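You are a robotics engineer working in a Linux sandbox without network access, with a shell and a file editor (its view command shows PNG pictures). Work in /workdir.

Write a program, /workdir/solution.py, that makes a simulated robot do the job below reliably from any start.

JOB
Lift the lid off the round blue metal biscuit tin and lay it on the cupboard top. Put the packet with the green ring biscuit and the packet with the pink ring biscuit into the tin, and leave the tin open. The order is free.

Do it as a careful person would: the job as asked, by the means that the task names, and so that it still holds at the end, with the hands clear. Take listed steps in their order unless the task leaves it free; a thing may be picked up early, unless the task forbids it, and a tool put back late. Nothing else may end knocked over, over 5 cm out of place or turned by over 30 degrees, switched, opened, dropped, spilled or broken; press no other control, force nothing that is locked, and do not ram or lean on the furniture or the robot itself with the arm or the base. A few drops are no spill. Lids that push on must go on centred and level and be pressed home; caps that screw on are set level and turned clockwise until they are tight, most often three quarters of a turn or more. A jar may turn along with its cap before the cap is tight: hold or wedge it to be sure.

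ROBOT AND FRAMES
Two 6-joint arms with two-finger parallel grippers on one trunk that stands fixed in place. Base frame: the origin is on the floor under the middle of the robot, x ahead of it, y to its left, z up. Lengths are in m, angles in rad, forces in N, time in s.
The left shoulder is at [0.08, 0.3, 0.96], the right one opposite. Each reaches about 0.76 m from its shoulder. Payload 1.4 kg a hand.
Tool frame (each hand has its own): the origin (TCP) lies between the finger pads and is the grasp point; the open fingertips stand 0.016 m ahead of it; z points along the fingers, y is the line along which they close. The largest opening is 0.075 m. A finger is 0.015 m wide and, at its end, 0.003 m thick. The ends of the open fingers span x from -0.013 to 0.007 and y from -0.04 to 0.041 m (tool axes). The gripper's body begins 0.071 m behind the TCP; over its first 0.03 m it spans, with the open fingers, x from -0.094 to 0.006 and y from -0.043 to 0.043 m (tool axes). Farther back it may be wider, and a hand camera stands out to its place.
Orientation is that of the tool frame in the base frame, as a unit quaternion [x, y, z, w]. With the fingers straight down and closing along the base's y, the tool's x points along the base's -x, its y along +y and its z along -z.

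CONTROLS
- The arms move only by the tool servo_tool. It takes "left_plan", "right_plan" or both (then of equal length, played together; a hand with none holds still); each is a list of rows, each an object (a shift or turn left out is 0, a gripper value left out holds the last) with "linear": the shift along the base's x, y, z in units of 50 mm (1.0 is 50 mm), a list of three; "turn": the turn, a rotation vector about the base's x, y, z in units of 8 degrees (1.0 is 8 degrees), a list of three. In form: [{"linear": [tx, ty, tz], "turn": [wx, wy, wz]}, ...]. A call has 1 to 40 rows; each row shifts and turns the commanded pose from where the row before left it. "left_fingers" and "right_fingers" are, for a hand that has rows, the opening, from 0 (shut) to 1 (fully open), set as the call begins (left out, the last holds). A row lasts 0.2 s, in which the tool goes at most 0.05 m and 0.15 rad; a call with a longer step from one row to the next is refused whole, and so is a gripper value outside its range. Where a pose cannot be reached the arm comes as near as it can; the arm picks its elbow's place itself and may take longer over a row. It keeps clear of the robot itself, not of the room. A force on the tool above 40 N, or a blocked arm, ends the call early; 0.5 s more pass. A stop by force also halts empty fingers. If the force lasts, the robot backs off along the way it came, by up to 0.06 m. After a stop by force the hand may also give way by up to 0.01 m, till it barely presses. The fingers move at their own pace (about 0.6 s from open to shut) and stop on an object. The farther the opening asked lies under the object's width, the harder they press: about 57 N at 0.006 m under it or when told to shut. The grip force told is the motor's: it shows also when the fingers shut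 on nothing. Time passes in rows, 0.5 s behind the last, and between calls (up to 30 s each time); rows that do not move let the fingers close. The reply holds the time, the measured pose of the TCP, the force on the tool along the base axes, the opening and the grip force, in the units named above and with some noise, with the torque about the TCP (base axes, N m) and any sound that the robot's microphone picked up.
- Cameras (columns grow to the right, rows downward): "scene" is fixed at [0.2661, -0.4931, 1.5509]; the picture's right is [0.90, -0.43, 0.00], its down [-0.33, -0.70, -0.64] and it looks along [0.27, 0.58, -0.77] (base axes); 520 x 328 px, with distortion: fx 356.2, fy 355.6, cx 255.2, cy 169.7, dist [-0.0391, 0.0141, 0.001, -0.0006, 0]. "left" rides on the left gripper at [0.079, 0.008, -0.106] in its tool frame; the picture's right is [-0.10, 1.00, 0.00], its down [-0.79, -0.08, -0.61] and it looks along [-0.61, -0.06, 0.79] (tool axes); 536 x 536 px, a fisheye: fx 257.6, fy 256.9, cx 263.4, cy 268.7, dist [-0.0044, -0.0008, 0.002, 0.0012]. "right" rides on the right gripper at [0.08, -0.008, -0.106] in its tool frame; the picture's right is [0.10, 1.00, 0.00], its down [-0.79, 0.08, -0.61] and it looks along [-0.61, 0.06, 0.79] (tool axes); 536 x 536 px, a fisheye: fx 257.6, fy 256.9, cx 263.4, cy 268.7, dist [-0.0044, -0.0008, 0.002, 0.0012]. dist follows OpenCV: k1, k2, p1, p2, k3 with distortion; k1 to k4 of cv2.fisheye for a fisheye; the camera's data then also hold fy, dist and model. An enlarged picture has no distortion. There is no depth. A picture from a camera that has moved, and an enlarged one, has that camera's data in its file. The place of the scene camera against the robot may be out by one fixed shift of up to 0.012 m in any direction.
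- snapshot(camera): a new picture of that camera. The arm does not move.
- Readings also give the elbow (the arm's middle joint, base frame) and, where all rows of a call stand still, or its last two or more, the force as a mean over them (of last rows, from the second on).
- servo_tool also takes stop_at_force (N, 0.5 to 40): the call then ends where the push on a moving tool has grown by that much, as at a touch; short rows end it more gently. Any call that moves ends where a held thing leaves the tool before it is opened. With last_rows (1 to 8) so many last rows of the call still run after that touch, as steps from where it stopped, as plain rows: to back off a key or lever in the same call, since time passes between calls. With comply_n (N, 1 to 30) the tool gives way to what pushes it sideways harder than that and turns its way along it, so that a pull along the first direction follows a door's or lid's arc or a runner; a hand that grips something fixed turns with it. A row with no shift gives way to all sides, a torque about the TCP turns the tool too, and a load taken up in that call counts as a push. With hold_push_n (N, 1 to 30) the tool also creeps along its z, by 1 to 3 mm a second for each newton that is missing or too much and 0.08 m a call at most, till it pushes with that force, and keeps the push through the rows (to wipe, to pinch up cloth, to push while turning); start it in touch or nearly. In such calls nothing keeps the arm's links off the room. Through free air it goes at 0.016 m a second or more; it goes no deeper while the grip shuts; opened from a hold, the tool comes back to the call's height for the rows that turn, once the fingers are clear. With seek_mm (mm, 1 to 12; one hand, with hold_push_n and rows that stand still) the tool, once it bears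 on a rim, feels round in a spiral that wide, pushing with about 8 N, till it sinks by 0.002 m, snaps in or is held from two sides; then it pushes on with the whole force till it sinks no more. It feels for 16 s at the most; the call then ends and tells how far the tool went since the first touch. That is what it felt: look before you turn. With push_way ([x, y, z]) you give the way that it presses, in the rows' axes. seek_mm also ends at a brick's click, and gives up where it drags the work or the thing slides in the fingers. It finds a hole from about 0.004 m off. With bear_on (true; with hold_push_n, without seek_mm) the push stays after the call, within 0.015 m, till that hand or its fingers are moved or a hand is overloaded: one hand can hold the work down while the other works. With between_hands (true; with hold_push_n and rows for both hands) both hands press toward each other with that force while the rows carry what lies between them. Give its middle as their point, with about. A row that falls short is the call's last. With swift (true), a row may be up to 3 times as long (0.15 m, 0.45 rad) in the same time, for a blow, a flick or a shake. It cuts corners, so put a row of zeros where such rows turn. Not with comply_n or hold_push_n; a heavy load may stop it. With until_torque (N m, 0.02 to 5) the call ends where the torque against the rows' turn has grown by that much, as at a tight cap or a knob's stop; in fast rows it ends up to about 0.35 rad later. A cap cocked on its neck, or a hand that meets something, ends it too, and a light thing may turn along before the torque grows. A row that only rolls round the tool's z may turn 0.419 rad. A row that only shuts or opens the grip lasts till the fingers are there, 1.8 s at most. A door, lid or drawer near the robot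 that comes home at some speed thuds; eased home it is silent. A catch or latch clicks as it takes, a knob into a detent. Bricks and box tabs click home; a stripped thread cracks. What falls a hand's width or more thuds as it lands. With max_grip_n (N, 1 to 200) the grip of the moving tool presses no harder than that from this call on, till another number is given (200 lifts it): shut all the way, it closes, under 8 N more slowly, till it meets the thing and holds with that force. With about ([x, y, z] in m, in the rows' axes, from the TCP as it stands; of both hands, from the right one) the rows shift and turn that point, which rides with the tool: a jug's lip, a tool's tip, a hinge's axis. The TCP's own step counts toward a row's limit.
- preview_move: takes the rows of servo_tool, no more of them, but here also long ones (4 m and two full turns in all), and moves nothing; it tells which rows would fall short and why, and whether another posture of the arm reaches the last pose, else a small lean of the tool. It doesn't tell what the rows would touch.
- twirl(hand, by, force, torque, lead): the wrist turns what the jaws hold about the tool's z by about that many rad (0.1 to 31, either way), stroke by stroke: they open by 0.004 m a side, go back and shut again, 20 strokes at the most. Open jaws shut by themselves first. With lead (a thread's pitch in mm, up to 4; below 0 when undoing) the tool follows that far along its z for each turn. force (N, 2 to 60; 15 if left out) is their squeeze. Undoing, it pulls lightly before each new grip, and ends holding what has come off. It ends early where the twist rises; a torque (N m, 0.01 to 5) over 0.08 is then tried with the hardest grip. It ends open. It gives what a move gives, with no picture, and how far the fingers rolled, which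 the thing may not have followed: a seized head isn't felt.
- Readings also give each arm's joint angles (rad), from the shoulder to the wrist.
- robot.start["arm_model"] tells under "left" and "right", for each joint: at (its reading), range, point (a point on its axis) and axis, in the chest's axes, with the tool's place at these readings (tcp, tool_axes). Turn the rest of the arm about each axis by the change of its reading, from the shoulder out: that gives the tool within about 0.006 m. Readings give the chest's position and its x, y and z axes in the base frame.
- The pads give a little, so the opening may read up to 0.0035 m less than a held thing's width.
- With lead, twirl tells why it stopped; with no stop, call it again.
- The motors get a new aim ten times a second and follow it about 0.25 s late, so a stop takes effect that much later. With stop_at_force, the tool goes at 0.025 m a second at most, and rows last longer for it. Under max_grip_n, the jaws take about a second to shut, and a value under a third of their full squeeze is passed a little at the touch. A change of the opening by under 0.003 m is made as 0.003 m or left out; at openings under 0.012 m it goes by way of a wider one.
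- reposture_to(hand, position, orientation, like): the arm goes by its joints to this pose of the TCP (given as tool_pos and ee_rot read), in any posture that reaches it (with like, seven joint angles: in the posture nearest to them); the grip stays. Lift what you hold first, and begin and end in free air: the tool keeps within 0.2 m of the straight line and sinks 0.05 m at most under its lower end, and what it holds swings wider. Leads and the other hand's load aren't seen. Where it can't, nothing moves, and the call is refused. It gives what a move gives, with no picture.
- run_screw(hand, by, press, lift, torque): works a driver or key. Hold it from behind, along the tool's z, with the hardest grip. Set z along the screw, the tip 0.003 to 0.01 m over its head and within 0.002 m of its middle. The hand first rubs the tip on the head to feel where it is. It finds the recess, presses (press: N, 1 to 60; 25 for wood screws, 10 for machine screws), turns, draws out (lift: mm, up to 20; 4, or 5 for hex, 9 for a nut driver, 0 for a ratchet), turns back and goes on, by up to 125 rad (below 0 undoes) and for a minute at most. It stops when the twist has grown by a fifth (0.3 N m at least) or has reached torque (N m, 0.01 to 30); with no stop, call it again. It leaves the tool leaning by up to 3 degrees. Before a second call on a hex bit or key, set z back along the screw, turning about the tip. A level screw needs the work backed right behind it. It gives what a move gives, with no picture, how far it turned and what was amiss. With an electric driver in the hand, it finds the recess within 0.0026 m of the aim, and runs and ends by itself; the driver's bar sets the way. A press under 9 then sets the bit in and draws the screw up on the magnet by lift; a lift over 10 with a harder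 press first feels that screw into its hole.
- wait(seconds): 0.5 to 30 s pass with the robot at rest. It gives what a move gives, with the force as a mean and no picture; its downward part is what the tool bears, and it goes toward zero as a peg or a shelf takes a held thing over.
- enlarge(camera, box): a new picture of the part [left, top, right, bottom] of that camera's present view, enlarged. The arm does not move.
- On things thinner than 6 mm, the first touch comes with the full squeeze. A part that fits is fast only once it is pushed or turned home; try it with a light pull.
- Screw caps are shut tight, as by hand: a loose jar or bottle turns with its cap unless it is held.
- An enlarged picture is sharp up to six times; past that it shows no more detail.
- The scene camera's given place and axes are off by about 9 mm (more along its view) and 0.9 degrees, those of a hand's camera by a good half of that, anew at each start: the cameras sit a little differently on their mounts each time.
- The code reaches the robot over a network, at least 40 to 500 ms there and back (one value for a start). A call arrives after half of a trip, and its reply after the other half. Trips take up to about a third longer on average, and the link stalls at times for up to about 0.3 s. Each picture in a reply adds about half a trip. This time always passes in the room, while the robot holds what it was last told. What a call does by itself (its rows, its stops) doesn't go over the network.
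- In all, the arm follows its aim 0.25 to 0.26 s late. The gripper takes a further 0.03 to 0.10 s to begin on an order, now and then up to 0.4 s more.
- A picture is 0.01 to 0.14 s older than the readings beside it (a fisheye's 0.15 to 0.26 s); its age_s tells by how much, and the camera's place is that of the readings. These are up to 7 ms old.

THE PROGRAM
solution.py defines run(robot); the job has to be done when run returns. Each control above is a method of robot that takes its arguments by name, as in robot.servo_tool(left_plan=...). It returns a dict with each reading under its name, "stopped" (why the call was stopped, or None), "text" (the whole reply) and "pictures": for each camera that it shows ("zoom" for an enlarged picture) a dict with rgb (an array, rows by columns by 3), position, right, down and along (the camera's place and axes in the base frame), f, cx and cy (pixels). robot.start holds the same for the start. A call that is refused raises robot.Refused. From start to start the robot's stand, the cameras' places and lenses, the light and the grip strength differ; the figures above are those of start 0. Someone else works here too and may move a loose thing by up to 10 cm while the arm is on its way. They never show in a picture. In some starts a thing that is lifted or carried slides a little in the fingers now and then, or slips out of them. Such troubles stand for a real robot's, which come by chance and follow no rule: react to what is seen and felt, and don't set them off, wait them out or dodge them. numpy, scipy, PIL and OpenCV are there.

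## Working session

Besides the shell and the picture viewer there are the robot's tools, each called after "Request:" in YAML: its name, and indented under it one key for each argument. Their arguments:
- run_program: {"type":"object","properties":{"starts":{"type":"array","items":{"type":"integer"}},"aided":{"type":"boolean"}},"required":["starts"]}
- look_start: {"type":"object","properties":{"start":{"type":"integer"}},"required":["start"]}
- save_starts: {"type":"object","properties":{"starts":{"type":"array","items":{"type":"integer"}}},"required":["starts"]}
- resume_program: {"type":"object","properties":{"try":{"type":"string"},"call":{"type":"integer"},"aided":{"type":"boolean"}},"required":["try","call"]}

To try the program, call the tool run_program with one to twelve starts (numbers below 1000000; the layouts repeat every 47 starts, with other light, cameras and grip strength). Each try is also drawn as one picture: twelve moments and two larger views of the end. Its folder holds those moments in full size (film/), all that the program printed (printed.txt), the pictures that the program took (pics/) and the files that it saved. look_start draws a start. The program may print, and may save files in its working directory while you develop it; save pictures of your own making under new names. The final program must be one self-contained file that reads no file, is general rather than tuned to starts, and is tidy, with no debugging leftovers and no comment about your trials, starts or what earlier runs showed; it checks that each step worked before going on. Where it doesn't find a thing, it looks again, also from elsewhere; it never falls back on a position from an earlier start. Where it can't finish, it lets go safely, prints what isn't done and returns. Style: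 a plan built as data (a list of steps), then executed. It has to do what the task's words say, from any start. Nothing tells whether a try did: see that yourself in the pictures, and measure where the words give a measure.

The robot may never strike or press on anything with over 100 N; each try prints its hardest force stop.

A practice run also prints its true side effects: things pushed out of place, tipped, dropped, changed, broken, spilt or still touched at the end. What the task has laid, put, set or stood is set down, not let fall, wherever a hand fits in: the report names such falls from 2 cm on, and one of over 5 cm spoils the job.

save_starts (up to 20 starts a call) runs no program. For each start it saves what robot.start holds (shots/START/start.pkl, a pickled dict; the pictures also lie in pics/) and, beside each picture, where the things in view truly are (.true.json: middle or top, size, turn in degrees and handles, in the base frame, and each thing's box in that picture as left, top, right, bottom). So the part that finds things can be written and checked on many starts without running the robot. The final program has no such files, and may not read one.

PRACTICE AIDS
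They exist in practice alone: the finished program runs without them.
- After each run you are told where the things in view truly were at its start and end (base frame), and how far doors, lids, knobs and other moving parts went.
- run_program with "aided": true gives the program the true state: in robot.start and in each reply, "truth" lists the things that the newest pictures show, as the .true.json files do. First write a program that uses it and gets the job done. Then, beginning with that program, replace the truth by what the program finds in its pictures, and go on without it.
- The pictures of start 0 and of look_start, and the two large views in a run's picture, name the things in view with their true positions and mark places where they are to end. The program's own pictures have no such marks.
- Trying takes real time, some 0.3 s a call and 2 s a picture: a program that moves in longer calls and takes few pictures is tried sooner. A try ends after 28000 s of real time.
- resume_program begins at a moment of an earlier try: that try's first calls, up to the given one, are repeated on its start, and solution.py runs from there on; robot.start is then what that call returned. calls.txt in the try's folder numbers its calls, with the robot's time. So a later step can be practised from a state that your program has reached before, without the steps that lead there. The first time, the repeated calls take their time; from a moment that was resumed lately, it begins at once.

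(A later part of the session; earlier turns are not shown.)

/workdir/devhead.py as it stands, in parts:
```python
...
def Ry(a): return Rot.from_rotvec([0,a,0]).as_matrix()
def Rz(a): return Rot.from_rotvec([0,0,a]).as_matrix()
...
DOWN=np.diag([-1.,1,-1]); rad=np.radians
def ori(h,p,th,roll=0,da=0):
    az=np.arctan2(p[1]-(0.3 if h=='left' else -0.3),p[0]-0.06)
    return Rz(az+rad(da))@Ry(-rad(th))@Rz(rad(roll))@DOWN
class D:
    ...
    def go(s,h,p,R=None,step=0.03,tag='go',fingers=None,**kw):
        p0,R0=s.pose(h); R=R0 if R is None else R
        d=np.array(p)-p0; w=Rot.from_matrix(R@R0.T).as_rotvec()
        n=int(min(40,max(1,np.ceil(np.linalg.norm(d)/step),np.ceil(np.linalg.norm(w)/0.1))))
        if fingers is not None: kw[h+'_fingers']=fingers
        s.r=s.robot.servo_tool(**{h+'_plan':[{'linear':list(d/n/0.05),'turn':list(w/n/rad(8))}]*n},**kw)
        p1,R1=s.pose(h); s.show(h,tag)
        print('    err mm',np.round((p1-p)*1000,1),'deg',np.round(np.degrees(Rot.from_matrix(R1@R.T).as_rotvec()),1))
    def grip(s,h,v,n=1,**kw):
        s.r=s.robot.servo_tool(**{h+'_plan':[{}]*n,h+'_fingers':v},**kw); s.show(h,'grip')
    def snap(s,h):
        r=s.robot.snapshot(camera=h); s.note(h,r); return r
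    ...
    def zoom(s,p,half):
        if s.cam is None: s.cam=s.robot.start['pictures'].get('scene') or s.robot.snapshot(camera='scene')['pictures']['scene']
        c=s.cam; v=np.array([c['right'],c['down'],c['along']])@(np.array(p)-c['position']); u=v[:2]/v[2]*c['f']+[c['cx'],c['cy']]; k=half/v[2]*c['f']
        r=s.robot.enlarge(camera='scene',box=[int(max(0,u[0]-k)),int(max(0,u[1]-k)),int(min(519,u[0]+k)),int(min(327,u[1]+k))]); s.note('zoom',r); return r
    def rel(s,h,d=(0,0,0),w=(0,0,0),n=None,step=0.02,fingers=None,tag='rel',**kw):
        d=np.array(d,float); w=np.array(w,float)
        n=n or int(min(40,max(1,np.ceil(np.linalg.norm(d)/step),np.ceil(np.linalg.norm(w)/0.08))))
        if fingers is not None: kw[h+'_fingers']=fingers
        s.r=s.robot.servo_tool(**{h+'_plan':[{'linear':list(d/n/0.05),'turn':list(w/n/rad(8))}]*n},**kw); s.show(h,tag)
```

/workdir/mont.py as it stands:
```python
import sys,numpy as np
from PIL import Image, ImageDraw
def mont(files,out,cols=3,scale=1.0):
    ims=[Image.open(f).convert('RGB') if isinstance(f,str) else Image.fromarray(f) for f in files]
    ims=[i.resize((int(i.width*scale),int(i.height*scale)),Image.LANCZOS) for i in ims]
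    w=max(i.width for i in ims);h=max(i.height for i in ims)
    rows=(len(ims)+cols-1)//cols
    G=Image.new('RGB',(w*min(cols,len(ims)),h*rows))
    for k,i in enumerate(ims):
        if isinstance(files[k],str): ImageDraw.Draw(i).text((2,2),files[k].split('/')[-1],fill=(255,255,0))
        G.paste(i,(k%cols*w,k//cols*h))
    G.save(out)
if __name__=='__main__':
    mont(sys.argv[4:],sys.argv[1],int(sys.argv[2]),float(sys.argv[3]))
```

Request:
resume_program:
  try: "008_start6"
  call: 46
  aided: true

```text
start 6: the program ran to its end; ended at 136 s after 28 calls; force stops 0; side effects: none; picture: runs/011_start6/film.png
truly, at the start (base frame, m): biscuit tin middle [0.68, -0.05, 0.842], turned 0.0 degrees; sample packet middle [0.57, 0.08, 0.809], turned 0.0 degrees; sample packet middle [0.535, -0.01, 0.809], turned 0.0 degrees; four-ring packet middle [0.6, -0.23, 0.807], turned 0.0 degrees; lid middle [0.68, -0.05, 0.888], turned 0.0 degrees
truly, at the end (base frame, m): biscuit tin middle [0.65, 0.051, 0.842], turned -4.0 degrees; sample packet middle [0.535, 0.097, 0.81]; sample packet middle [0.533, -0.011, 0.809], turned 7.0 degrees; lid middle [0.653, 0.255, 0.817], turned 25.0 degrees; four-ring packet middle [0.6, -0.23, 0.807], turned 0.0 degrees
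truly, parts that move: right stock cupboard door turns from 0 (shut) to 108 (open) degrees: 0 at the start, 0 to 0 on the way, 0 at the end; left stock cupboard door turns from 0 (shut) to 108 (open) degrees: 0 at the start, 0 to 0 on the way, 0 at the end
7, 0.08, 0.8273] F [-2.5, 0.6, 1.4] w 0.0328 0.9 q [0.445, 0.932, 0.0, 1.114, 0.614, 1.789, 0.403] {}
grip 108.8 [0.5664, 0.0801, 0.8233] F [-5.1, 2.2, 1.4] w 0.0749 0.0 q [0.445, 0.939, 0.0, 1.114, 0.616, 1.789, 0.403] {}
  pic zoomleft [('bisc', [0.752, 0.011, 0.842], 0, 0.0), ('samp', [0.535, -0.01, 0.809], 0, 0.0), ('lid', [0.653, 0.255, 0.817], 0, 25.0)]
[{'name': 'sample packet', 'centre': [0.569, 0.082, 0.811], 'corners': [[0.593, 0.113, 0.81], [0.542, 0.113, 0.812], [0.543, 0.05, 0.808], [0.597, 0.053, 0.808]], 'top_z': 0.821}]
rel 112.2 [0.5655, 0.0802, 0.9529] F [-12.0, 7.7, -4.6] w 0.0749 0.0 q [0.445, 0.951, 0.0, 0.571, 1.143, 1.789, 0.401] {}
go 114.8 [0.6943, 0.0323, 0.9331] F [-2.1, 0.3, 0.3] w 0.0449 0.1 q [0.4, 1.119, 0.0, 0.6, 0.414, 1.576, 0.0] {}
    err mm [-2.3 -1.8  3.1] deg [ 0.2  0.1 -0. ]
  pic left [('bisc', [0.752, 0.011, 0.842], 0, 0.0), ('samp', [0.535, -0.01, 0.809], 0, 0.0), ('lid', [0.653, 0.255, 0.817], 0, 25.0)]
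rel 119.4 [0.7015, 0.0305, 0.8813] F [3.3, -0.6, 3.5] w 0.0449 0.0 q [0.398, 1.141, 0.0, 0.787, 0.171, 1.574, 0.002] {}
  pic left [('bisc', [0.752, 0.011, 0.842], 0, 0.0), ('samp', [0.535, -0.01, 0.809], 0, 0.0), ('lid', [0.653, 0.255, 0.817], 0, 25.0)]
  pic zoom [('bisc', [0.752, 0.011, 0.842], 0, 0.0), ('samp', [0.535, -0.01, 0.809], 0, 0.0), ('lid', [0.653, 0.255, 0.817], 0, 25.0)]
rel 124.0 [0.6814, 0.0408, 0.882] F [12.7, -6.3, 1.1] w 0.0449 0.1 q [0.396, 1.038, 0.0, 0.946, 0.164, 1.574, 0.002] {}
  pic left [('bisc', [0.736, 0.01, 0.842], 0, -5.0), ('samp', [0.535, -0.01, 0.809], 0, 0.0), ('lid', [0.653, 0.255, 0.817], 0, 25.0)]
rel 127.1 [0.6519, 0.0524, 0.8823] F [13.3, -5.7, 0.1] w 0.0449 0.0 q [0.398, 0.942, 0.0, 1.061, 0.241, 1.574, -0.002] {}
  pic left [('bisc', [0.713, 0.022, 0.842], 0, -4.0), ('samp', [0.535, -0.01, 0.809], 0, 0.0), ('lid', [0.653, 0.255, 0.817], 0, 25.0)]
rel 130.2 [0.6218, 0.0647, 0.8833] F [9.4, -4.2, 0.9] w 0.0449 0.1 q [0.398, 0.857, 0.0, 1.159, 0.321, 1.573, -0.005] {}
  pic left [('bisc', [0.689, 0.033, 0.842], 0, -4.0), ('samp', [0.535, -0.01, 0.809], 0, 0.0), ('lid', [0.653, 0.255, 0.817], 0, 25.0)]
rel 133.3 [0.5947, 0.0764, 0.8841] F [7.6, -3.0, 2.9] w 0.0449 0.0 q [0.396, 0.792, 0.0, 1.222, 0.41, 1.573, -0.007] {}
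  pic left [('bisc', [0.665, 0.044, 0.843], 0, -4.0), ('samp', [0.535, -0.01, 0.809], 0, 0.0), ('lid', [0.653, 0.255, 0.817], 0, 25.0)]
rel 136.1 [0.5758, 0.0838, 0.9465] F [-10.1, 3.9, -2.4] w 0.0449 0.1 q [0.398, 0.799, 0.0, 0.911, 0.833, 1.573, -0.007] {}
```

```bash
cd /workdir; R=$(ls -d runs/* | tail -1); cut -c1-200 $R/printed.txt | head -22; python3 mont.py pics/m.png 4 0.75 $(ls $R/pics/*.png | tail -12)
```

```text
go 66.2 [0.5679, 0.0804, 0.8525] F [-9.4, 4.1, 0.7] w 0.0749 0.1 q [0.44, 0.913, 0.0, 1.047, 0.702, 1.778, 0.391] {}
    err mm [1.9 0.4 2.5] deg [-0.5  0.2 -0. ]
rel 68.8 [0.5679, 0.0798, 0.8232] F [-1.0, 0.1, 1.8] w 0.0749 0.1 q [0.442, 0.944, 0.0, 1.105, 0.614, 1.778, 0.393] {}
grip 73.0 [0.5679, 0.0799, 0.8197] F [-4.3, 2.4, 0.6] w 0.0331 0.7 q [0.443, 0.948, 0.0, 1.114, 0.604, 1.785, 0.4] {}
  pic zoomleft [('bisc', [0.752, 0.011, 0.842], 0, 0.0), ('samp', [0.535, -0.01, 0.809], 0, 0.0), ('lid', [0.653, 0.255, 0.817], 0, 25.0)]
[{'name': 'sample packet', 'centre': [0.569, 0.082, 0.812], 'corners': [[0.59, 0.11, 0.807], [0.545, 0.112, 0.809], [0.547, 0.051, 0.811], [0.595, 0.057, 0.81]], 'top_z': 0.825}]
rel 76.7 [0.5627, 0.0827, 0.8508] F [0.7, -1.1, -1.1] w 0.0328 0.4 q [0.442, 0.922, 0.0, 1.028, 0.745, 1.785, 0.4] {}
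shake 81.7 [0.5691, 0.0787, 0.8755] F [-10.5, 3.5, -0.3] w 0.0328 0.5 q [0.445, 0.881, 0.0, 1.018, 0.742, 1.789, 0.401] {}
  pic zoomleft [('bisc', [0.752, 0.011, 0.842], 0, 0.0), ('samp', [0.535, -0.01, 0.809], 0, 0.0), ('lid', [0.653, 0.255, 0.817], 0, 25.0)]
[{'name': 'sample packet', 'centre': [0.569, 0.079, 0.867], 'corners': [[0.59, 0.107, 0.862], [0.545, 0.109, 0.862], [0.546, 0.048, 0.866], [0.595, 0.056, 0.866]], 'top_z': 0.881}]
  pic zoomleft [('bisc', [0.752, 0.011, 0.842], 0, 0.0), ('samp', [0.535, -0.01, 0.809], 0, 0.0), ('lid', [0.653, 0.255, 0.817], 0, 25.0)]
[{'name': 'sample packet', 'centre': [0.569, 0.08, 0.865], 'corners': [[0.591, 0.108, 0.859], [0.545, 0.11, 0.86], [0.546, 0.049, 0.864], [0.595, 0.057, 0.864]], 'top_z': 0.879}]
rel 107.0 [0.567, 0.08, 0.8273] F [-2.5, 0.6, 1.4] w 0.0328 0.9 q [0.445, 0.932, 0.0, 1.114, 0.614, 1.789, 0.403] {}
grip 108.8 [0.5664, 0.0801, 0.8233] F [-5.1, 2.2, 1.4] w 0.0749 0.0 q [0.445, 0.939, 0.0, 1.114, 0.616, 1.789, 0.403] {}
  pic zoomleft [('bisc', [0.752, 0.011, 0.842], 0, 0.0), ('samp', [0.535, -0.01, 0.809], 0, 0.0), ('lid', [0.653, 0.255, 0.817], 0, 25.0)]
[{'name': 'sample packet', 'centre': [0.569, 0.082, 0.811], 'corners': [[0.593, 0.113, 0.81], [0.542, 0.113, 0.812], [0.543, 0.05, 0.808], [0.597, 0.053, 0.808]], 'top_z': 0.821}]
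rel 112.2 [0.5655, 0.0802, 0.9529] F [-12.0, 7.7, -4.6] w 0.0749 0.0 q [0.445, 0.951, 0.0, 0.571, 1.143, 1.789, 0.401] {}
go 114.8 [0.6943, 0.0323, 0.9331] F [-2.1, 0.3, 0.3] w 0.0449 0.1 q [0.4, 1.119, 0.0, 0.6, 0.414, 1.576, 0.0] {}
    err mm [-2.3 -1.8  3.1] deg [ 0.2  0.1 -0. ]
  pic left [('bisc', [0.752, 0.011, 0.842], 0, 0.0), ('samp', [0.535, -0.01, 0.809], 0, 0.0), ('lid', [0.653, 0.255, 0.817], 0, 25.0)]
rel 119.4 [0.7015, 0.0305, 0.8813] F [3.3, -0.6, 3.5] w 0.0449 0.0 q [0.398, 1.141, 0.0, 0.787, 0.171, 1.574, 0.002] {}
  pic left [('bisc', [0.752, 0.011, 0.842], 0, 0.0), ('samp', [0.535, -0.01, 0.809], 0, 0.0), ('lid', [0.653, 0.255, 0.817], 0, 25.0)]
```

View /workdir/pics/m.png

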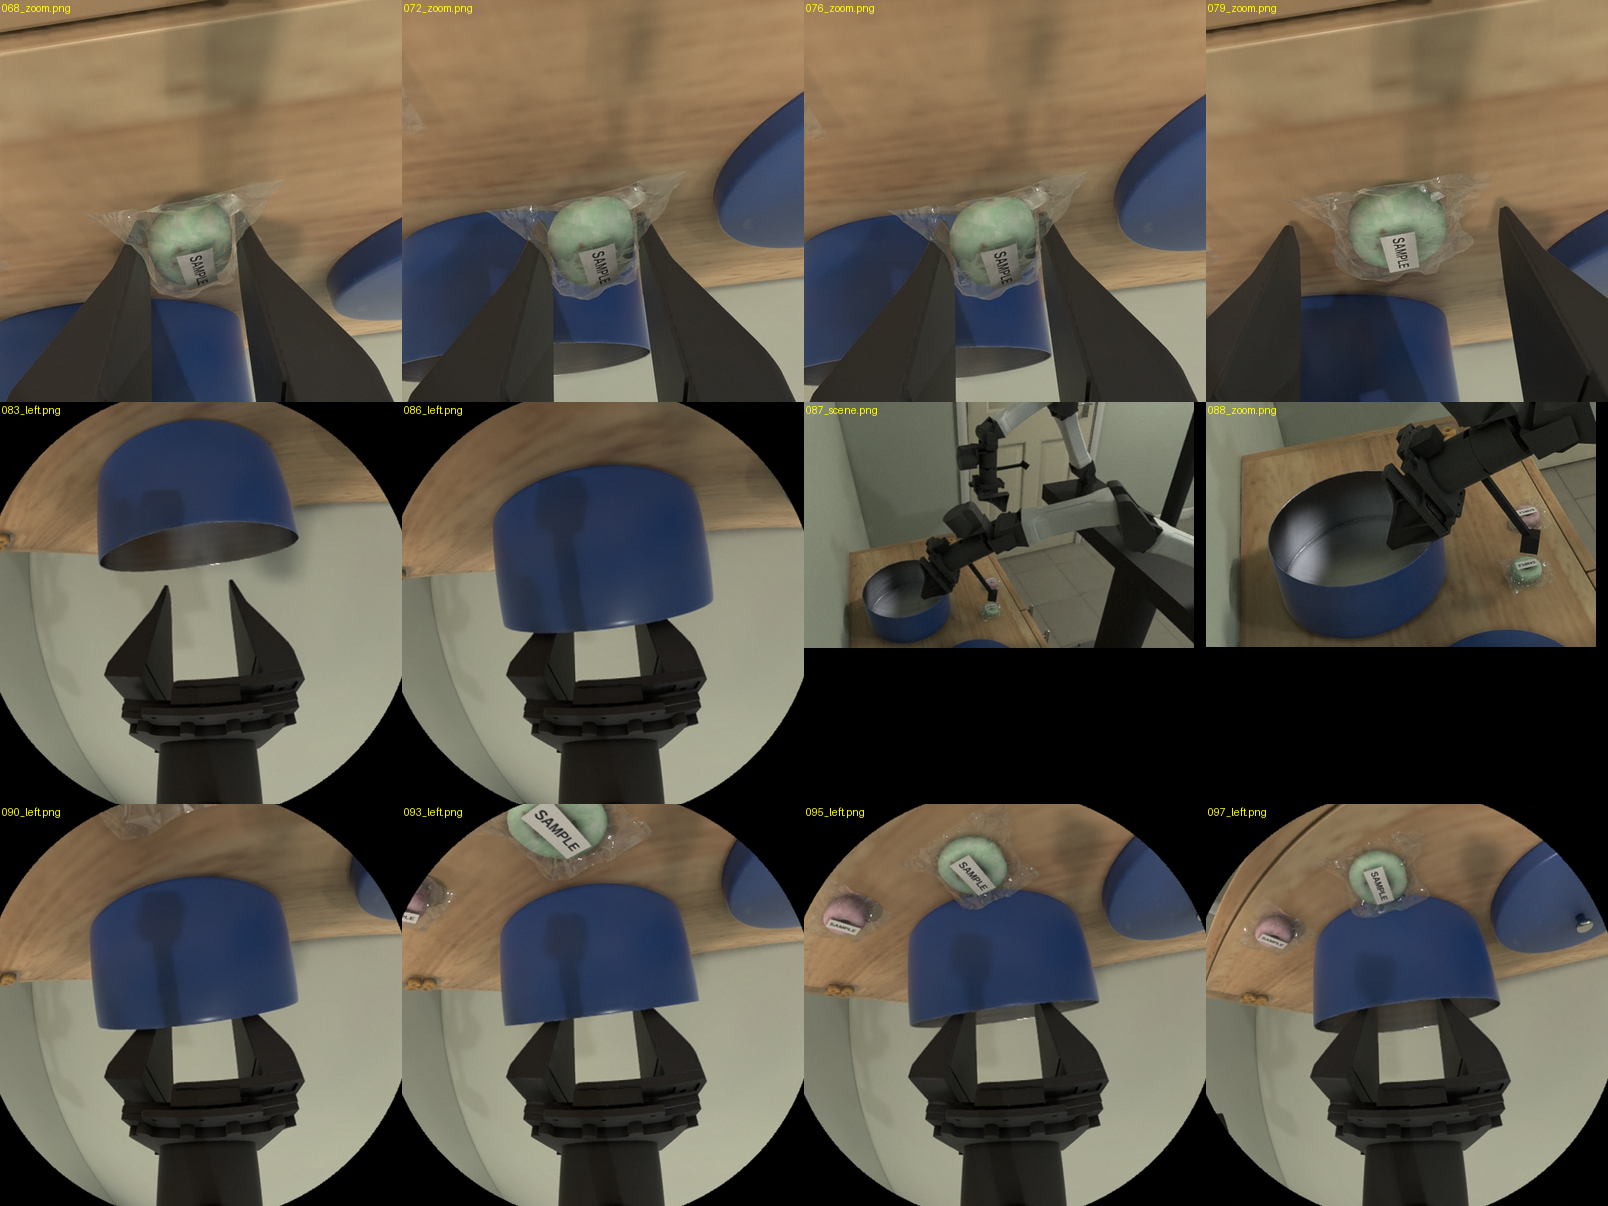

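```bash
cd /workdir; cat devhead.py > solution.py; cat >> solution.py <<'EOF'
def stretch(h,p,R):
    j5=p-R@[0.044,0,0.1667]; b=np.array([0.06,0.3 if h=='left' else -0.3,0.96]); d=j5-b; az=np.arctan2(d[1],d[0])
    a,bb,c=Rot.from_matrix(Rz(-az)@R@DOWN).as_euler('YXZ')
    return np.linalg.norm(j5+Rz(az)@Ry(a)@[0,0,0.0739]-b-Rz(az)@[0.02,0,0])
def lean(h,p,lo,da=0):
    for th in range(lo,85):
        if stretch(h,np.array(p),ori(h,p,th,da=da))<0.511: return th
    return 85
def run(robot):
    d=D(robot); h='left'; T={}
    def see(cam):
        r=d.snap(cam); up(r)
    def up(r):
        for t in r['truth']:
            if t['name']=='lid': T['lid']=np.array(t['centre'])
            if t['name']=='biscuit tin': T['tin']=np.array(t['centre'])
            if t['name']=='sample packet':
                c=np.array(t['centre'])
                if 'size' in t and t['size'][1] in (0.06,0.061): T['green' if t['size'][1]==0.06 else 'pink']=c
    def rad_u(h,p):
        u=np.array(p)-[0.06,0.3 if h=='left' else -0.3,p[2]]; return u/np.linalg.norm(u)
    def touch(h,n=6):
        for i in range(n):
            d.rel(h,[0,0,-0.005],step=0.0025)
            if d.r[h+'_ft_force'][2]>4.5: break
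    Z=np.array([0,0,1.])
    up(robot.start)
    p=np.array([0.53,0.2,1.05]); d.go(h,[0.42,0.3,0.98],ori(h,p,10)); d.go(h,p,ori(h,p,28)); see(h); up(d.zoom(T['tin']+[-0.06,0.04,0],0.2))
    k=T['lid']+[0,0,0.012]; u=rad_u(h,k); th=lean(h,k+0.03*Z,45)
    p=k-0.08*u+0.07*Z; d.go(h,p,ori(h,p,lean(h,p,45)),fingers=0.7); see(h)
    k=T['lid']+[0,0,0.012]; u=rad_u(h,k); th=lean(h,k+0.03*Z,45); R=ori(h,k,th)
    d.go(h,k+0.045*Z-0.005*u,R,step=0.015); see(h)
    d.go(h,k+0.012*Z,R,step=0.005); touch(h); see(h)
    d.grip(h,0,2)
    d.rel(h,[0,0,0.055],step=0.005); see(h)
    p=np.array([0.66,k[1]+0.36,0.95]); d.go(h,p,ori(h,p,th)); see(h)
    p[2]=0.87; d.go(h,p,ori(h,p,48),step=0.01)
    d.grip(h,0,1,max_grip_n=10)
    p[2]=0.84; d.go(h,p,ori(h,p,48),step=0.004); touch(h); see(h)
    d.grip(h,0.7,2); d.rel(h,[0,0,0.13]); see(h)
    up(d.zoom(T['tin']+[-0.06,0.04,0],0.2))
    if T['tin'][1]<-0.02:
        d.go(h,[0.42,0.32,0.98],ori(h,p,20)); h='right'; d.go(h,[0.42,-0.3,0.98],ori(h,[0.5,-0.3],20))
    for name,lat in (('pink',-0.02),('green',0.02)):
        p=T[name].copy(); p[2]=0.96; d.go(h,p,ori(h,p,lean(h,p,38)),fingers=1); see(h)
        p=T[name].copy(); u=rad_u(h,p); p-=0.004*u; p[2]=0.87; R=ori(h,p,lean(h,p,38)); d.go(h,p,R,step=0.015); see(h)
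        p=T[name].copy(); u=rad_u(h,p); p-=0.004*u; p[2]=0.825; d.go(h,p,R,step=0.005); touch(h); see(h)
        d.grip(h,0.032/0.075,1,max_grip_n=6); see(h)
        p[2]=0.94; d.go(h,p,ori(h,p,lean(h,p,42)),step=0.015); see(h)
        c=T['tin'].copy(); u=rad_u(h,c); v=np.cross(Z,u); p=c-0.012*u+lat*v; p[2]=0.835; th=lean(h,p,40)
        q=p-0.02*u; q[2]=0.93; d.go(h,q,ori(h,p,th),step=0.015); see(h)
        if th>56 or np.linalg.norm(T['tin']-c)>0.02: print('TIN FAR/MOVED'); return
        d.go(h,(p+q)/2,ori(h,p,th),step=0.007)
        d.go(h,p,ori(h,p,th),step=0.005); see(h)
        d.grip(h,0.8,2)
        d.go(h,q,ori(h,p,th),step=0.01)
        q=c-0.1*u; q[2]=1.05; d.go(h,q,ori(h,q,lean(h,q,45))); see(h)
    d.go(h,[0.42,0.3 if h=='left' else -0.3,1.0],DOWN@Ry(-0.3))
    d.zoom(T['tin']+[-0.06,0.04,0],0.2)
EOF
cp solution.py aided_v1.py
```

```text
(no output)
```

Request:
run_program:
  starts: [0,1,2,3,4,5,7,8,9,11,14,16]
  aided: true

```text
start 0: the program ran to its end; ended at 108 s after 80 calls; force stops 0; side effects: tin was pushed out of place; picture: runs/012_start0/film.png
truly, at the start (base frame, m): biscuit tin middle [0.68, -0.05, 0.842], turned 0.0 degrees; sample packet middle [0.57, 0.08, 0.809], turned 0.0 degrees; sample packet middle [0.535, -0.01, 0.809], turned 0.0 degrees; four-ring packet middle [0.6, -0.23, 0.807], turned 0.0 degrees; lid middle [0.68, -0.05, 0.888], turned 0.0 degrees
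truly, at the end (base frame, m): biscuit tin middle [0.764, -0.014, 0.842], turned 5.0 degrees; sample packet middle [0.738, 0.012, 0.899]; sample packet middle [0.77, -0.054, 0.899]; four-ring packet middle [0.6, -0.23, 0.807], turned 0.0 degrees
truly, parts that move: left stock cupboard door turns from 0 (shut) to 108 (open) degrees: 0 at the start, 0 to 0 on the way, 0 at the end; right stock cupboard door turns from 0 (shut) to 108 (open) degrees: 0 at the start, 0 to 0 on the way, 0 at the end
02] {'stops so far': 1}
  pic right [('bisc', [0.719, -0.026, 0.842], 0, 2.0), ('lid', [0.719, -0.026, 0.888], 0, 2.0)]
grip 86.6 [0.5731, 0.0845, 0.8271] F [4.7, 2.9, 3.8] w 0.0304 0.6 q [0.642, 1.189, 0.0, 0.707, 0.527, 1.566, -0.002] {'stops so far': 1}
  pic right [('bisc', [0.719, -0.026, 0.842], 0, 2.0), ('lid', [0.719, -0.026, 0.888], 0, 2.0)]
go 89.0 [0.5577, 0.0706, 0.9093] F [-6.3, -5.3, -3.8] w 0.0304 0.8 q [0.641, 1.049, 0.0, 0.644, 0.749, 1.573, -0.002] {'stops so far': 1}
    err mm [ -9.1  -7.  -30.7] deg [-2.4  3.   0.1]
  pic right [('bisc', [0.719, -0.026, 0.842], 0, 2.0), ('lid', [0.719, -0.026, 0.888], 0, 2.0)]
go 92.1 [0.6832, -0.0182, 0.9482] F [9.9, 4.9, 1.9] w 0.0304 0.3 q [0.428, 1.1, 0.0, 0.576, 0.464, 1.581, -0.002] {'stops so far': 1}
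    err mm [ 1.4  1.6 18.2] deg [ 0.2 -1.5 -0.2]
  pic right [('bisc', [0.719, -0.026, 0.842], 0, 2.0), ('lid', [0.719, -0.026, 0.888], 0, 2.0)]
go 94.8 [0.6972, -0.0139, 0.9173] F [-10.0, -4.0, 4.4] w 0.0304 0.0 q [0.422, 1.155, 0.0, 0.614, 0.332, 1.571, 0.0] {'stops so far': 1}
    err mm [ 6.2  2.1 34.8] deg [ 1.5 -3.3  0. ]
go 98.8 [0.7314, 0.0006, 0.914] F [-9.9, -3.7, 12.6] w 0.0304 0.0 q [0.422, 1.344, 0.0, 0.372, 0.232, 1.578, 0.012] {'stops so far': 1}
    err mm [31.2 12.7 79. ] deg [  5.5 -11.1  -0.6]
  pic right [('bisc', [0.759, -0.014, 0.842], 0, 3.0), ('lid', [0.759, -0.014, 0.888], 0, 3.0)]
grip 100.7 [0.73, 0.0134, 0.9178] F [-9.0, -3.8, 0.2] w 0.0604 0.1 q [0.436, 1.34, 0.0, 0.389, 0.185, 1.562, -0.003] {'stopped': 'stopped in row 2 (right hand): the arm was blocked (hand on something outside); the commanded pose is now the measured one', 'stops so far': 2, 'stopped in row 2 (right hand)': 'the arm was blocked (hand on something outside); the commanded pose is now the measured one'}
go 102.6 [0.68, -0.0197, 0.914] F [15.6, 6.2, 0.7] w 0.0604 0.0 q [0.424, 1.136, 0.0, 0.599, 0.459, 1.569, 0.002] {'stops so far': 2}
    err mm [ -1.8   0.1 -16. ] deg [-0.7  1.7  0.1]
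go 104.4 [0.629, -0.0657, 1.0603] F [-8.4, -3.0, -3.4] w 0.0604 0.1 q [0.391, 0.881, 0.0, 0.468, 0.867, 1.569, -0.002] {'stops so far': 2}
    err mm [ 2.3 -1.3 10.3] deg [ 0.4 -1.  -0. ]
  pic right [('bisc', [0.764, -0.014, 0.842], 0, 5.0), ('lid', [0.764, -0.014, 0.888], 0, 5.0)]
go 107.4 [0.4217, -0.3011, 0.9936] F [6.5, -1.3, 2.6] w 0.0604 0.0 q [-0.003, 0.255, 0.0, 1.473, 1.136, 1.571, 0.003] {'stops so far': 2}
    err mm [ 1.7 -1.1 -6.4] deg [-0.   1.2 -0.5]
  pic zoom [('bisc', [0.764, -0.014, 0.842], 0, 5.0)]

start 1: the program ran to its end; ended at 122 s after 80 calls; force stops 0; side effects: none; picture: runs/012_start1/film.png
truly, at the start (base frame, m): biscuit tin middle [0.68, 0.05, 0.842], turned 0.0 degrees; sample packet middle [0.57, 0.18, 0.809], turned 0.0 degrees; sample packet middle [0.535, 0.09, 0.809], turned 0.0 degrees; four-ring packet middle [0.6, -0.13, 0.807], turned 0.0 degrees; lid middle [0.68, 0.05, 0.888], turned 0.0 degrees
truly, at the end (base frame, m): biscuit tin middle [0.721, 0.022, 0.842], turned -12.0 degrees; sample packet middle [0.753, 0.06, 0.898]; sample packet middle [0.675, 0.008, 0.899]; four-ring packet middle [0.6, -0.13, 0.807], turned 0.0 degrees; lid middle [0.72, 0.023, 0.887], turned -12.0 degrees
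truly, parts that move: left stock cupboard door turns from 0 (shut) to 108 (open) degrees: 0 at the start, 0 to 0 on the way, 0 at the end; right stock cupboard door turns from 0 (shut) to 108 (open) degrees: 0 at the start, 0 to 0 on the way, 0 at the end
 ('samp', [0.57, 0.18, 0.809], 0, 0.0), ('lid', [0.721, 0.029, 0.887], 0, -12.0)]
grip 97.2 [0.5699, 0.1771, 0.8174] F [-5.3, 0.6, 4.6] w 0.0319 0.9 q [0.23, 0.705, 0.0, 1.644, 0.113, 1.555, 0.007] {'stops so far': 1}
  pic left [('bisc', [0.721, 0.029, 0.842], 0, -13.0), ('lid', [0.721, 0.029, 0.887], 0, -12.0)]
go 100.1 [0.5593, 0.1839, 0.9145] F [-1.8, -0.2, -3.9] w 0.0317 0.4 q [0.23, 0.518, 0.0, 1.534, 0.41, 1.576, -0.002] {'stops so far': 1}
    err mm [ -6.8   3.  -25.5] deg [0.9 3.  0.2]
  pic left [('bisc', [0.721, 0.029, 0.842], 0, -13.0), ('lid', [0.721, 0.029, 0.887], 0, -12.0)]
go 104.1 [0.7028, 0.0625, 0.9473] F [10.1, -3.2, 1.7] w 0.0317 0.3 q [0.356, 1.089, 0.0, 0.606, 0.435, 1.583, 0.003] {'stops so far': 1}
    err mm [ 3.8  2.9 17.3] deg [-0.6 -2.1  0.9]
  pic left [('bisc', [0.721, 0.029, 0.842], 0, -13.0), ('lid', [0.721, 0.029, 0.887], 0, -12.0)]
go 107.3 [0.7129, 0.057, 0.9067] F [-6.1, 1.6, 3.3] w 0.0317 0.1 q [0.358, 1.166, 0.0, 0.623, 0.332, 1.58, -0.005] {'stops so far': 1}
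    err mm [ 4.7  1.1 24.2] deg [-0.5 -2.6  0.3]
go 111.1 [0.7481, 0.0488, 0.9022] F [-6.3, 4.6, 9.9] w 0.0315 0.0 q [0.353, 1.328, 0.0, 0.431, 0.211, 1.581, -0.003] {'stops so far': 1}
    err mm [30.6 -3.3 67.2] deg [ -3.5 -10.5   1. ]
  pic left [('bisc', [0.722, 0.028, 0.842], 0, -13.0), ('lid', [0.722, 0.029, 0.887], 0, -12.0)]
grip 113.4 [0.7567, 0.0559, 0.9124] F [-1.9, 1.1, -0.1] w 0.0595 0.1 q [0.342, 1.337, 0.0, 0.408, 0.183, 1.592, -0.002] {'stopped': 'stopped in row 2 (left hand): the arm was blocked (hand on something outside); the commanded pose is now the measured one', 'stops so far': 2, 'stopped in row 2 (left hand)': 'the arm was blocked (hand on something outside); the commanded pose is now the measured one'}
go 115.6 [0.6967, 0.0617, 0.9145] F [-6.9, 3.1, -2.8] w 0.0595 0.0 q [0.358, 1.15, 0.0, 0.564, 0.49, 1.569, -0.002] {'stops so far': 2}
    err mm [ -2.3   2.1 -15.5] deg [0.8 2.2 0. ]
go 117.7 [0.6266, 0.066, 1.0511] F [-12.8, 5.7, -6.7] w 0.0595 0.1 q [0.389, 0.867, 0.0, 0.52, 0.85, 1.564, -0.002] {'stops so far': 2}
    err mm [-1.9 -0.9  1.1] deg [-0.1  0.3 -0.5]
  pic left [('bisc', [0.721, 0.022, 0.842], 0, -12.0), ('lid', [0.72, 0.023, 0.887], 0, -12.0)]
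go 121.0 [0.424, 0.2966, 1.0034] F [6.5, -1.1, 1.9] w 0.0595 0.1 q [0.009, 0.234, 0.0, 1.464, 1.129, 1.571, 0.009] {'stops so far': 2}
    err mm [ 4.  -3.4  3.4] deg [-0.1 -0.9  0.1]
  pic zoom [('bisc', [0.721, 0.022, 0.842], 0, -12.0), ('lid', [0.72, 0.023, 0.887], 0, -12.0)]

start 2: the program ran to its end; ended at 128 s after 86 calls; force stops 0; side effects: sample packet was let fall 2 cm into its place; picture: runs/012_start2/film.png
truly, at the start (base frame, m): biscuit tin middle [0.68, 0.0, 0.842], turned 0.0 degrees; sample packet middle [0.57, 0.13, 0.809], turned 0.0 degrees; sample packet middle [0.535, 0.04, 0.809], turned 0.0 degrees; four-ring packet middle [0.6, -0.18, 0.807], turned 0.0 degrees; lid middle [0.68, 0.0, 0.888], turned 0.0 degrees
truly, at the end (base frame, m): biscuit tin middle [0.655, -0.001, 0.842], turned -3.0 degrees; sample packet middle [0.659, 0.022, 0.82]; sample packet middle [0.623, -0.009, 0.814]; four-ring packet middle [0.6, -0.18, 0.807], turned 0.0 degrees; lid middle [0.662, 0.361, 0.817], turned 31.0 degrees
truly, parts that move: left stock cupboard door turns from 0 (shut) to 108 (open) degrees: 0 at the start, 0 to 0 on the way, 0 at the end; right stock cupboard door turns from 0 (shut) to 108 (open) degrees: 0 at the start, 0 to 0 on the way, 0 at the end
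q [0.321, 0.757, 0.0, 1.552, 0.182, 1.573, -0.002] {}
rel 98.5 [0.5674, 0.1313, 0.8093] F [2.6, -1.1, 2.7] w 0.0747 0.0 q [0.321, 0.766, 0.0, 1.557, 0.162, 1.573, -0.002] {}
rel 99.7 [0.5678, 0.1314, 0.8069] F [-0.2, 0.2, 3.9] w 0.0747 0.1 q [0.321, 0.771, 0.0, 1.557, 0.155, 1.573, -0.002] {}
rel 100.9 [0.5678, 0.1311, 0.8068] F [-0.7, -0.7, 5.6] w 0.0747 0.1 q [0.321, 0.771, 0.0, 1.559, 0.152, 1.569, -0.002] {}
  pic left [('bisc', [0.657, -0.003, 0.842], 0, -2.0), ('lid', [0.662, 0.361, 0.817], 0, 31.0)]
grip 105.2 [0.5709, 0.129, 0.806] F [-5.0, 0.6, 2.2] w 0.0304 1.6 q [0.321, 0.773, 0.0, 1.571, 0.117, 1.564, -0.002] {}
  pic left [('bisc', [0.657, -0.003, 0.842], 0, -2.0), ('lid', [0.662, 0.361, 0.817], 0, 31.0)]
go 108.2 [0.5592, 0.1361, 0.916] F [3.5, -2.4, -1.8] w 0.0304 0.7 q [0.316, 0.564, 0.0, 1.459, 0.435, 1.566, -0.005] {}
    err mm [ -7.    4.8 -24. ] deg [ 0.9  2.7 -0. ]
  pic left [('bisc', [0.657, -0.003, 0.842], 0, -2.0), ('lid', [0.662, 0.361, 0.817], 0, 31.0)]
go 111.2 [0.6362, 0.0331, 0.9341] F [4.1, -1.2, 1.2] w 0.0304 1.3 q [0.435, 1.093, 0.0, 0.492, 0.791, 1.573, 0.0] {}
    err mm [-1.3  3.8  4.1] deg [0.2 0.2 0.4]
  pic left [('bisc', [0.657, -0.003, 0.842], 0, -2.0), ('lid', [0.662, 0.361, 0.817], 0, 31.0)]
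go 114.2 [0.6504, 0.022, 0.898] F [7.1, -2.6, 1.8] w 0.0304 1.1 q [0.442, 1.141, 0.0, 0.56, 0.641, 1.574, -0.002] {}
    err mm [ 4.  -2.8 15.5] deg [-0.5 -1.7 -0.1]
go 117.6 [0.6559, 0.019, 0.8381] F [-1.4, 1.2, 0.8] w 0.0304 1.0 q [0.44, 1.241, 0.0, 0.59, 0.536, 1.569, -0.002] {}
    err mm [ 0.5 -1.3  3.1] deg [-0.2 -0.4 -0.3]
  pic left [('bisc', [0.657, -0.003, 0.842], 0, -2.0), ('lid', [0.662, 0.361, 0.817], 0, 31.0)]
grip 119.4 [0.6574, 0.0164, 0.838] F [5.4, -2.3, 1.9] w 0.0604 0.0 q [0.443, 1.269, 0.0, 0.536, 0.562, 1.569, -0.002] {}
go 122.1 [0.6336, 0.0298, 0.9069] F [10.6, -4.6, -0.6] w 0.0604 0.0 q [0.44, 1.112, 0.0, 0.548, 0.75, 1.566, -0.003] {}
    err mm [ -3.9   0.5 -23.1] deg [ 0.7  1.8 -0.2]
go 124.1 [0.5707, 0.0458, 1.0566] F [-10.6, 5.2, -6.6] w 0.0604 0.1 q [0.463, 0.757, 0.0, 0.623, 0.972, 1.569, 0.0] {}
    err mm [2.9 3.5 6.6] deg [-0.2 -0.2  0.3]
  pic left [('bisc', [0.655, -0.001, 0.842], 0, -3.0), ('lid', [0.662, 0.361, 0.817], 0, 31.0)]
go 127.7 [0.4219, 0.2979, 1.0032] F [6.2, 0.3, 3.2] w 0.0604 0.0 q [0.009, 0.223, 0.0, 1.477, 1.126, 1.578, 0.009] {}
    err mm [ 1.9 -2.1  3.2] deg [ 0.2 -0.9  0. ]
  pic zoom [('bisc', [0.655, -0.001, 0.842], 0, -3.0), ('lid', [0.662, 0.361, 0.817], 0, 31.0)]

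start 3: the program ran to its end; ended at 104 s after 80 calls; force stops 0; side effects: tin was pushed out of place; picture: runs/012_start3/film.png
truly, at the start (base frame, m): biscuit tin middle [0.68, -0.05, 0.842], turned 0.0 degrees; sample packet middle [0.57, 0.08, 0.809], turned 0.0 degrees; sample packet middle [0.535, -0.01, 0.809], turned 0.0 degrees; four-ring packet middle [0.6, -0.23, 0.807], turned 0.0 degrees; lid middle [0.68, -0.05, 0.888], turned 0.0 degrees
truly, at the end (base frame, m): biscuit tin middle [0.657, 0.064, 0.842], turned 10.0 degrees; sample packet middle [0.658, 0.088, 0.818]; sample packet middle [0.63, 0.051, 0.813]; four-ring packet middle [0.6, -0.23, 0.807], turned 0.0 degrees; lid middle [0.666, 0.311, 0.817], turned 30.0 degrees
truly, parts that move: left stock cupboard door turns from 0 (shut) to 108 (open) degrees: 0 at the start, 0 to 0 on the way, 0 at the end; right stock cupboard door turns from 0 (shut) to 108 (open) degrees: 0 at the start, 0 to 0 on the way, 0 at the end
r mm [ 0.1  0.3 -0.8] deg [-0.1 -0.3  0. ]
rel 79.0 [0.5284, 0.1155, 0.8185] F [-0.3, 0.7, 1.7] w 0.0749 0.2 q [0.375, 0.639, 0.0, 1.747, 0.087, 1.571, 0.0] {}
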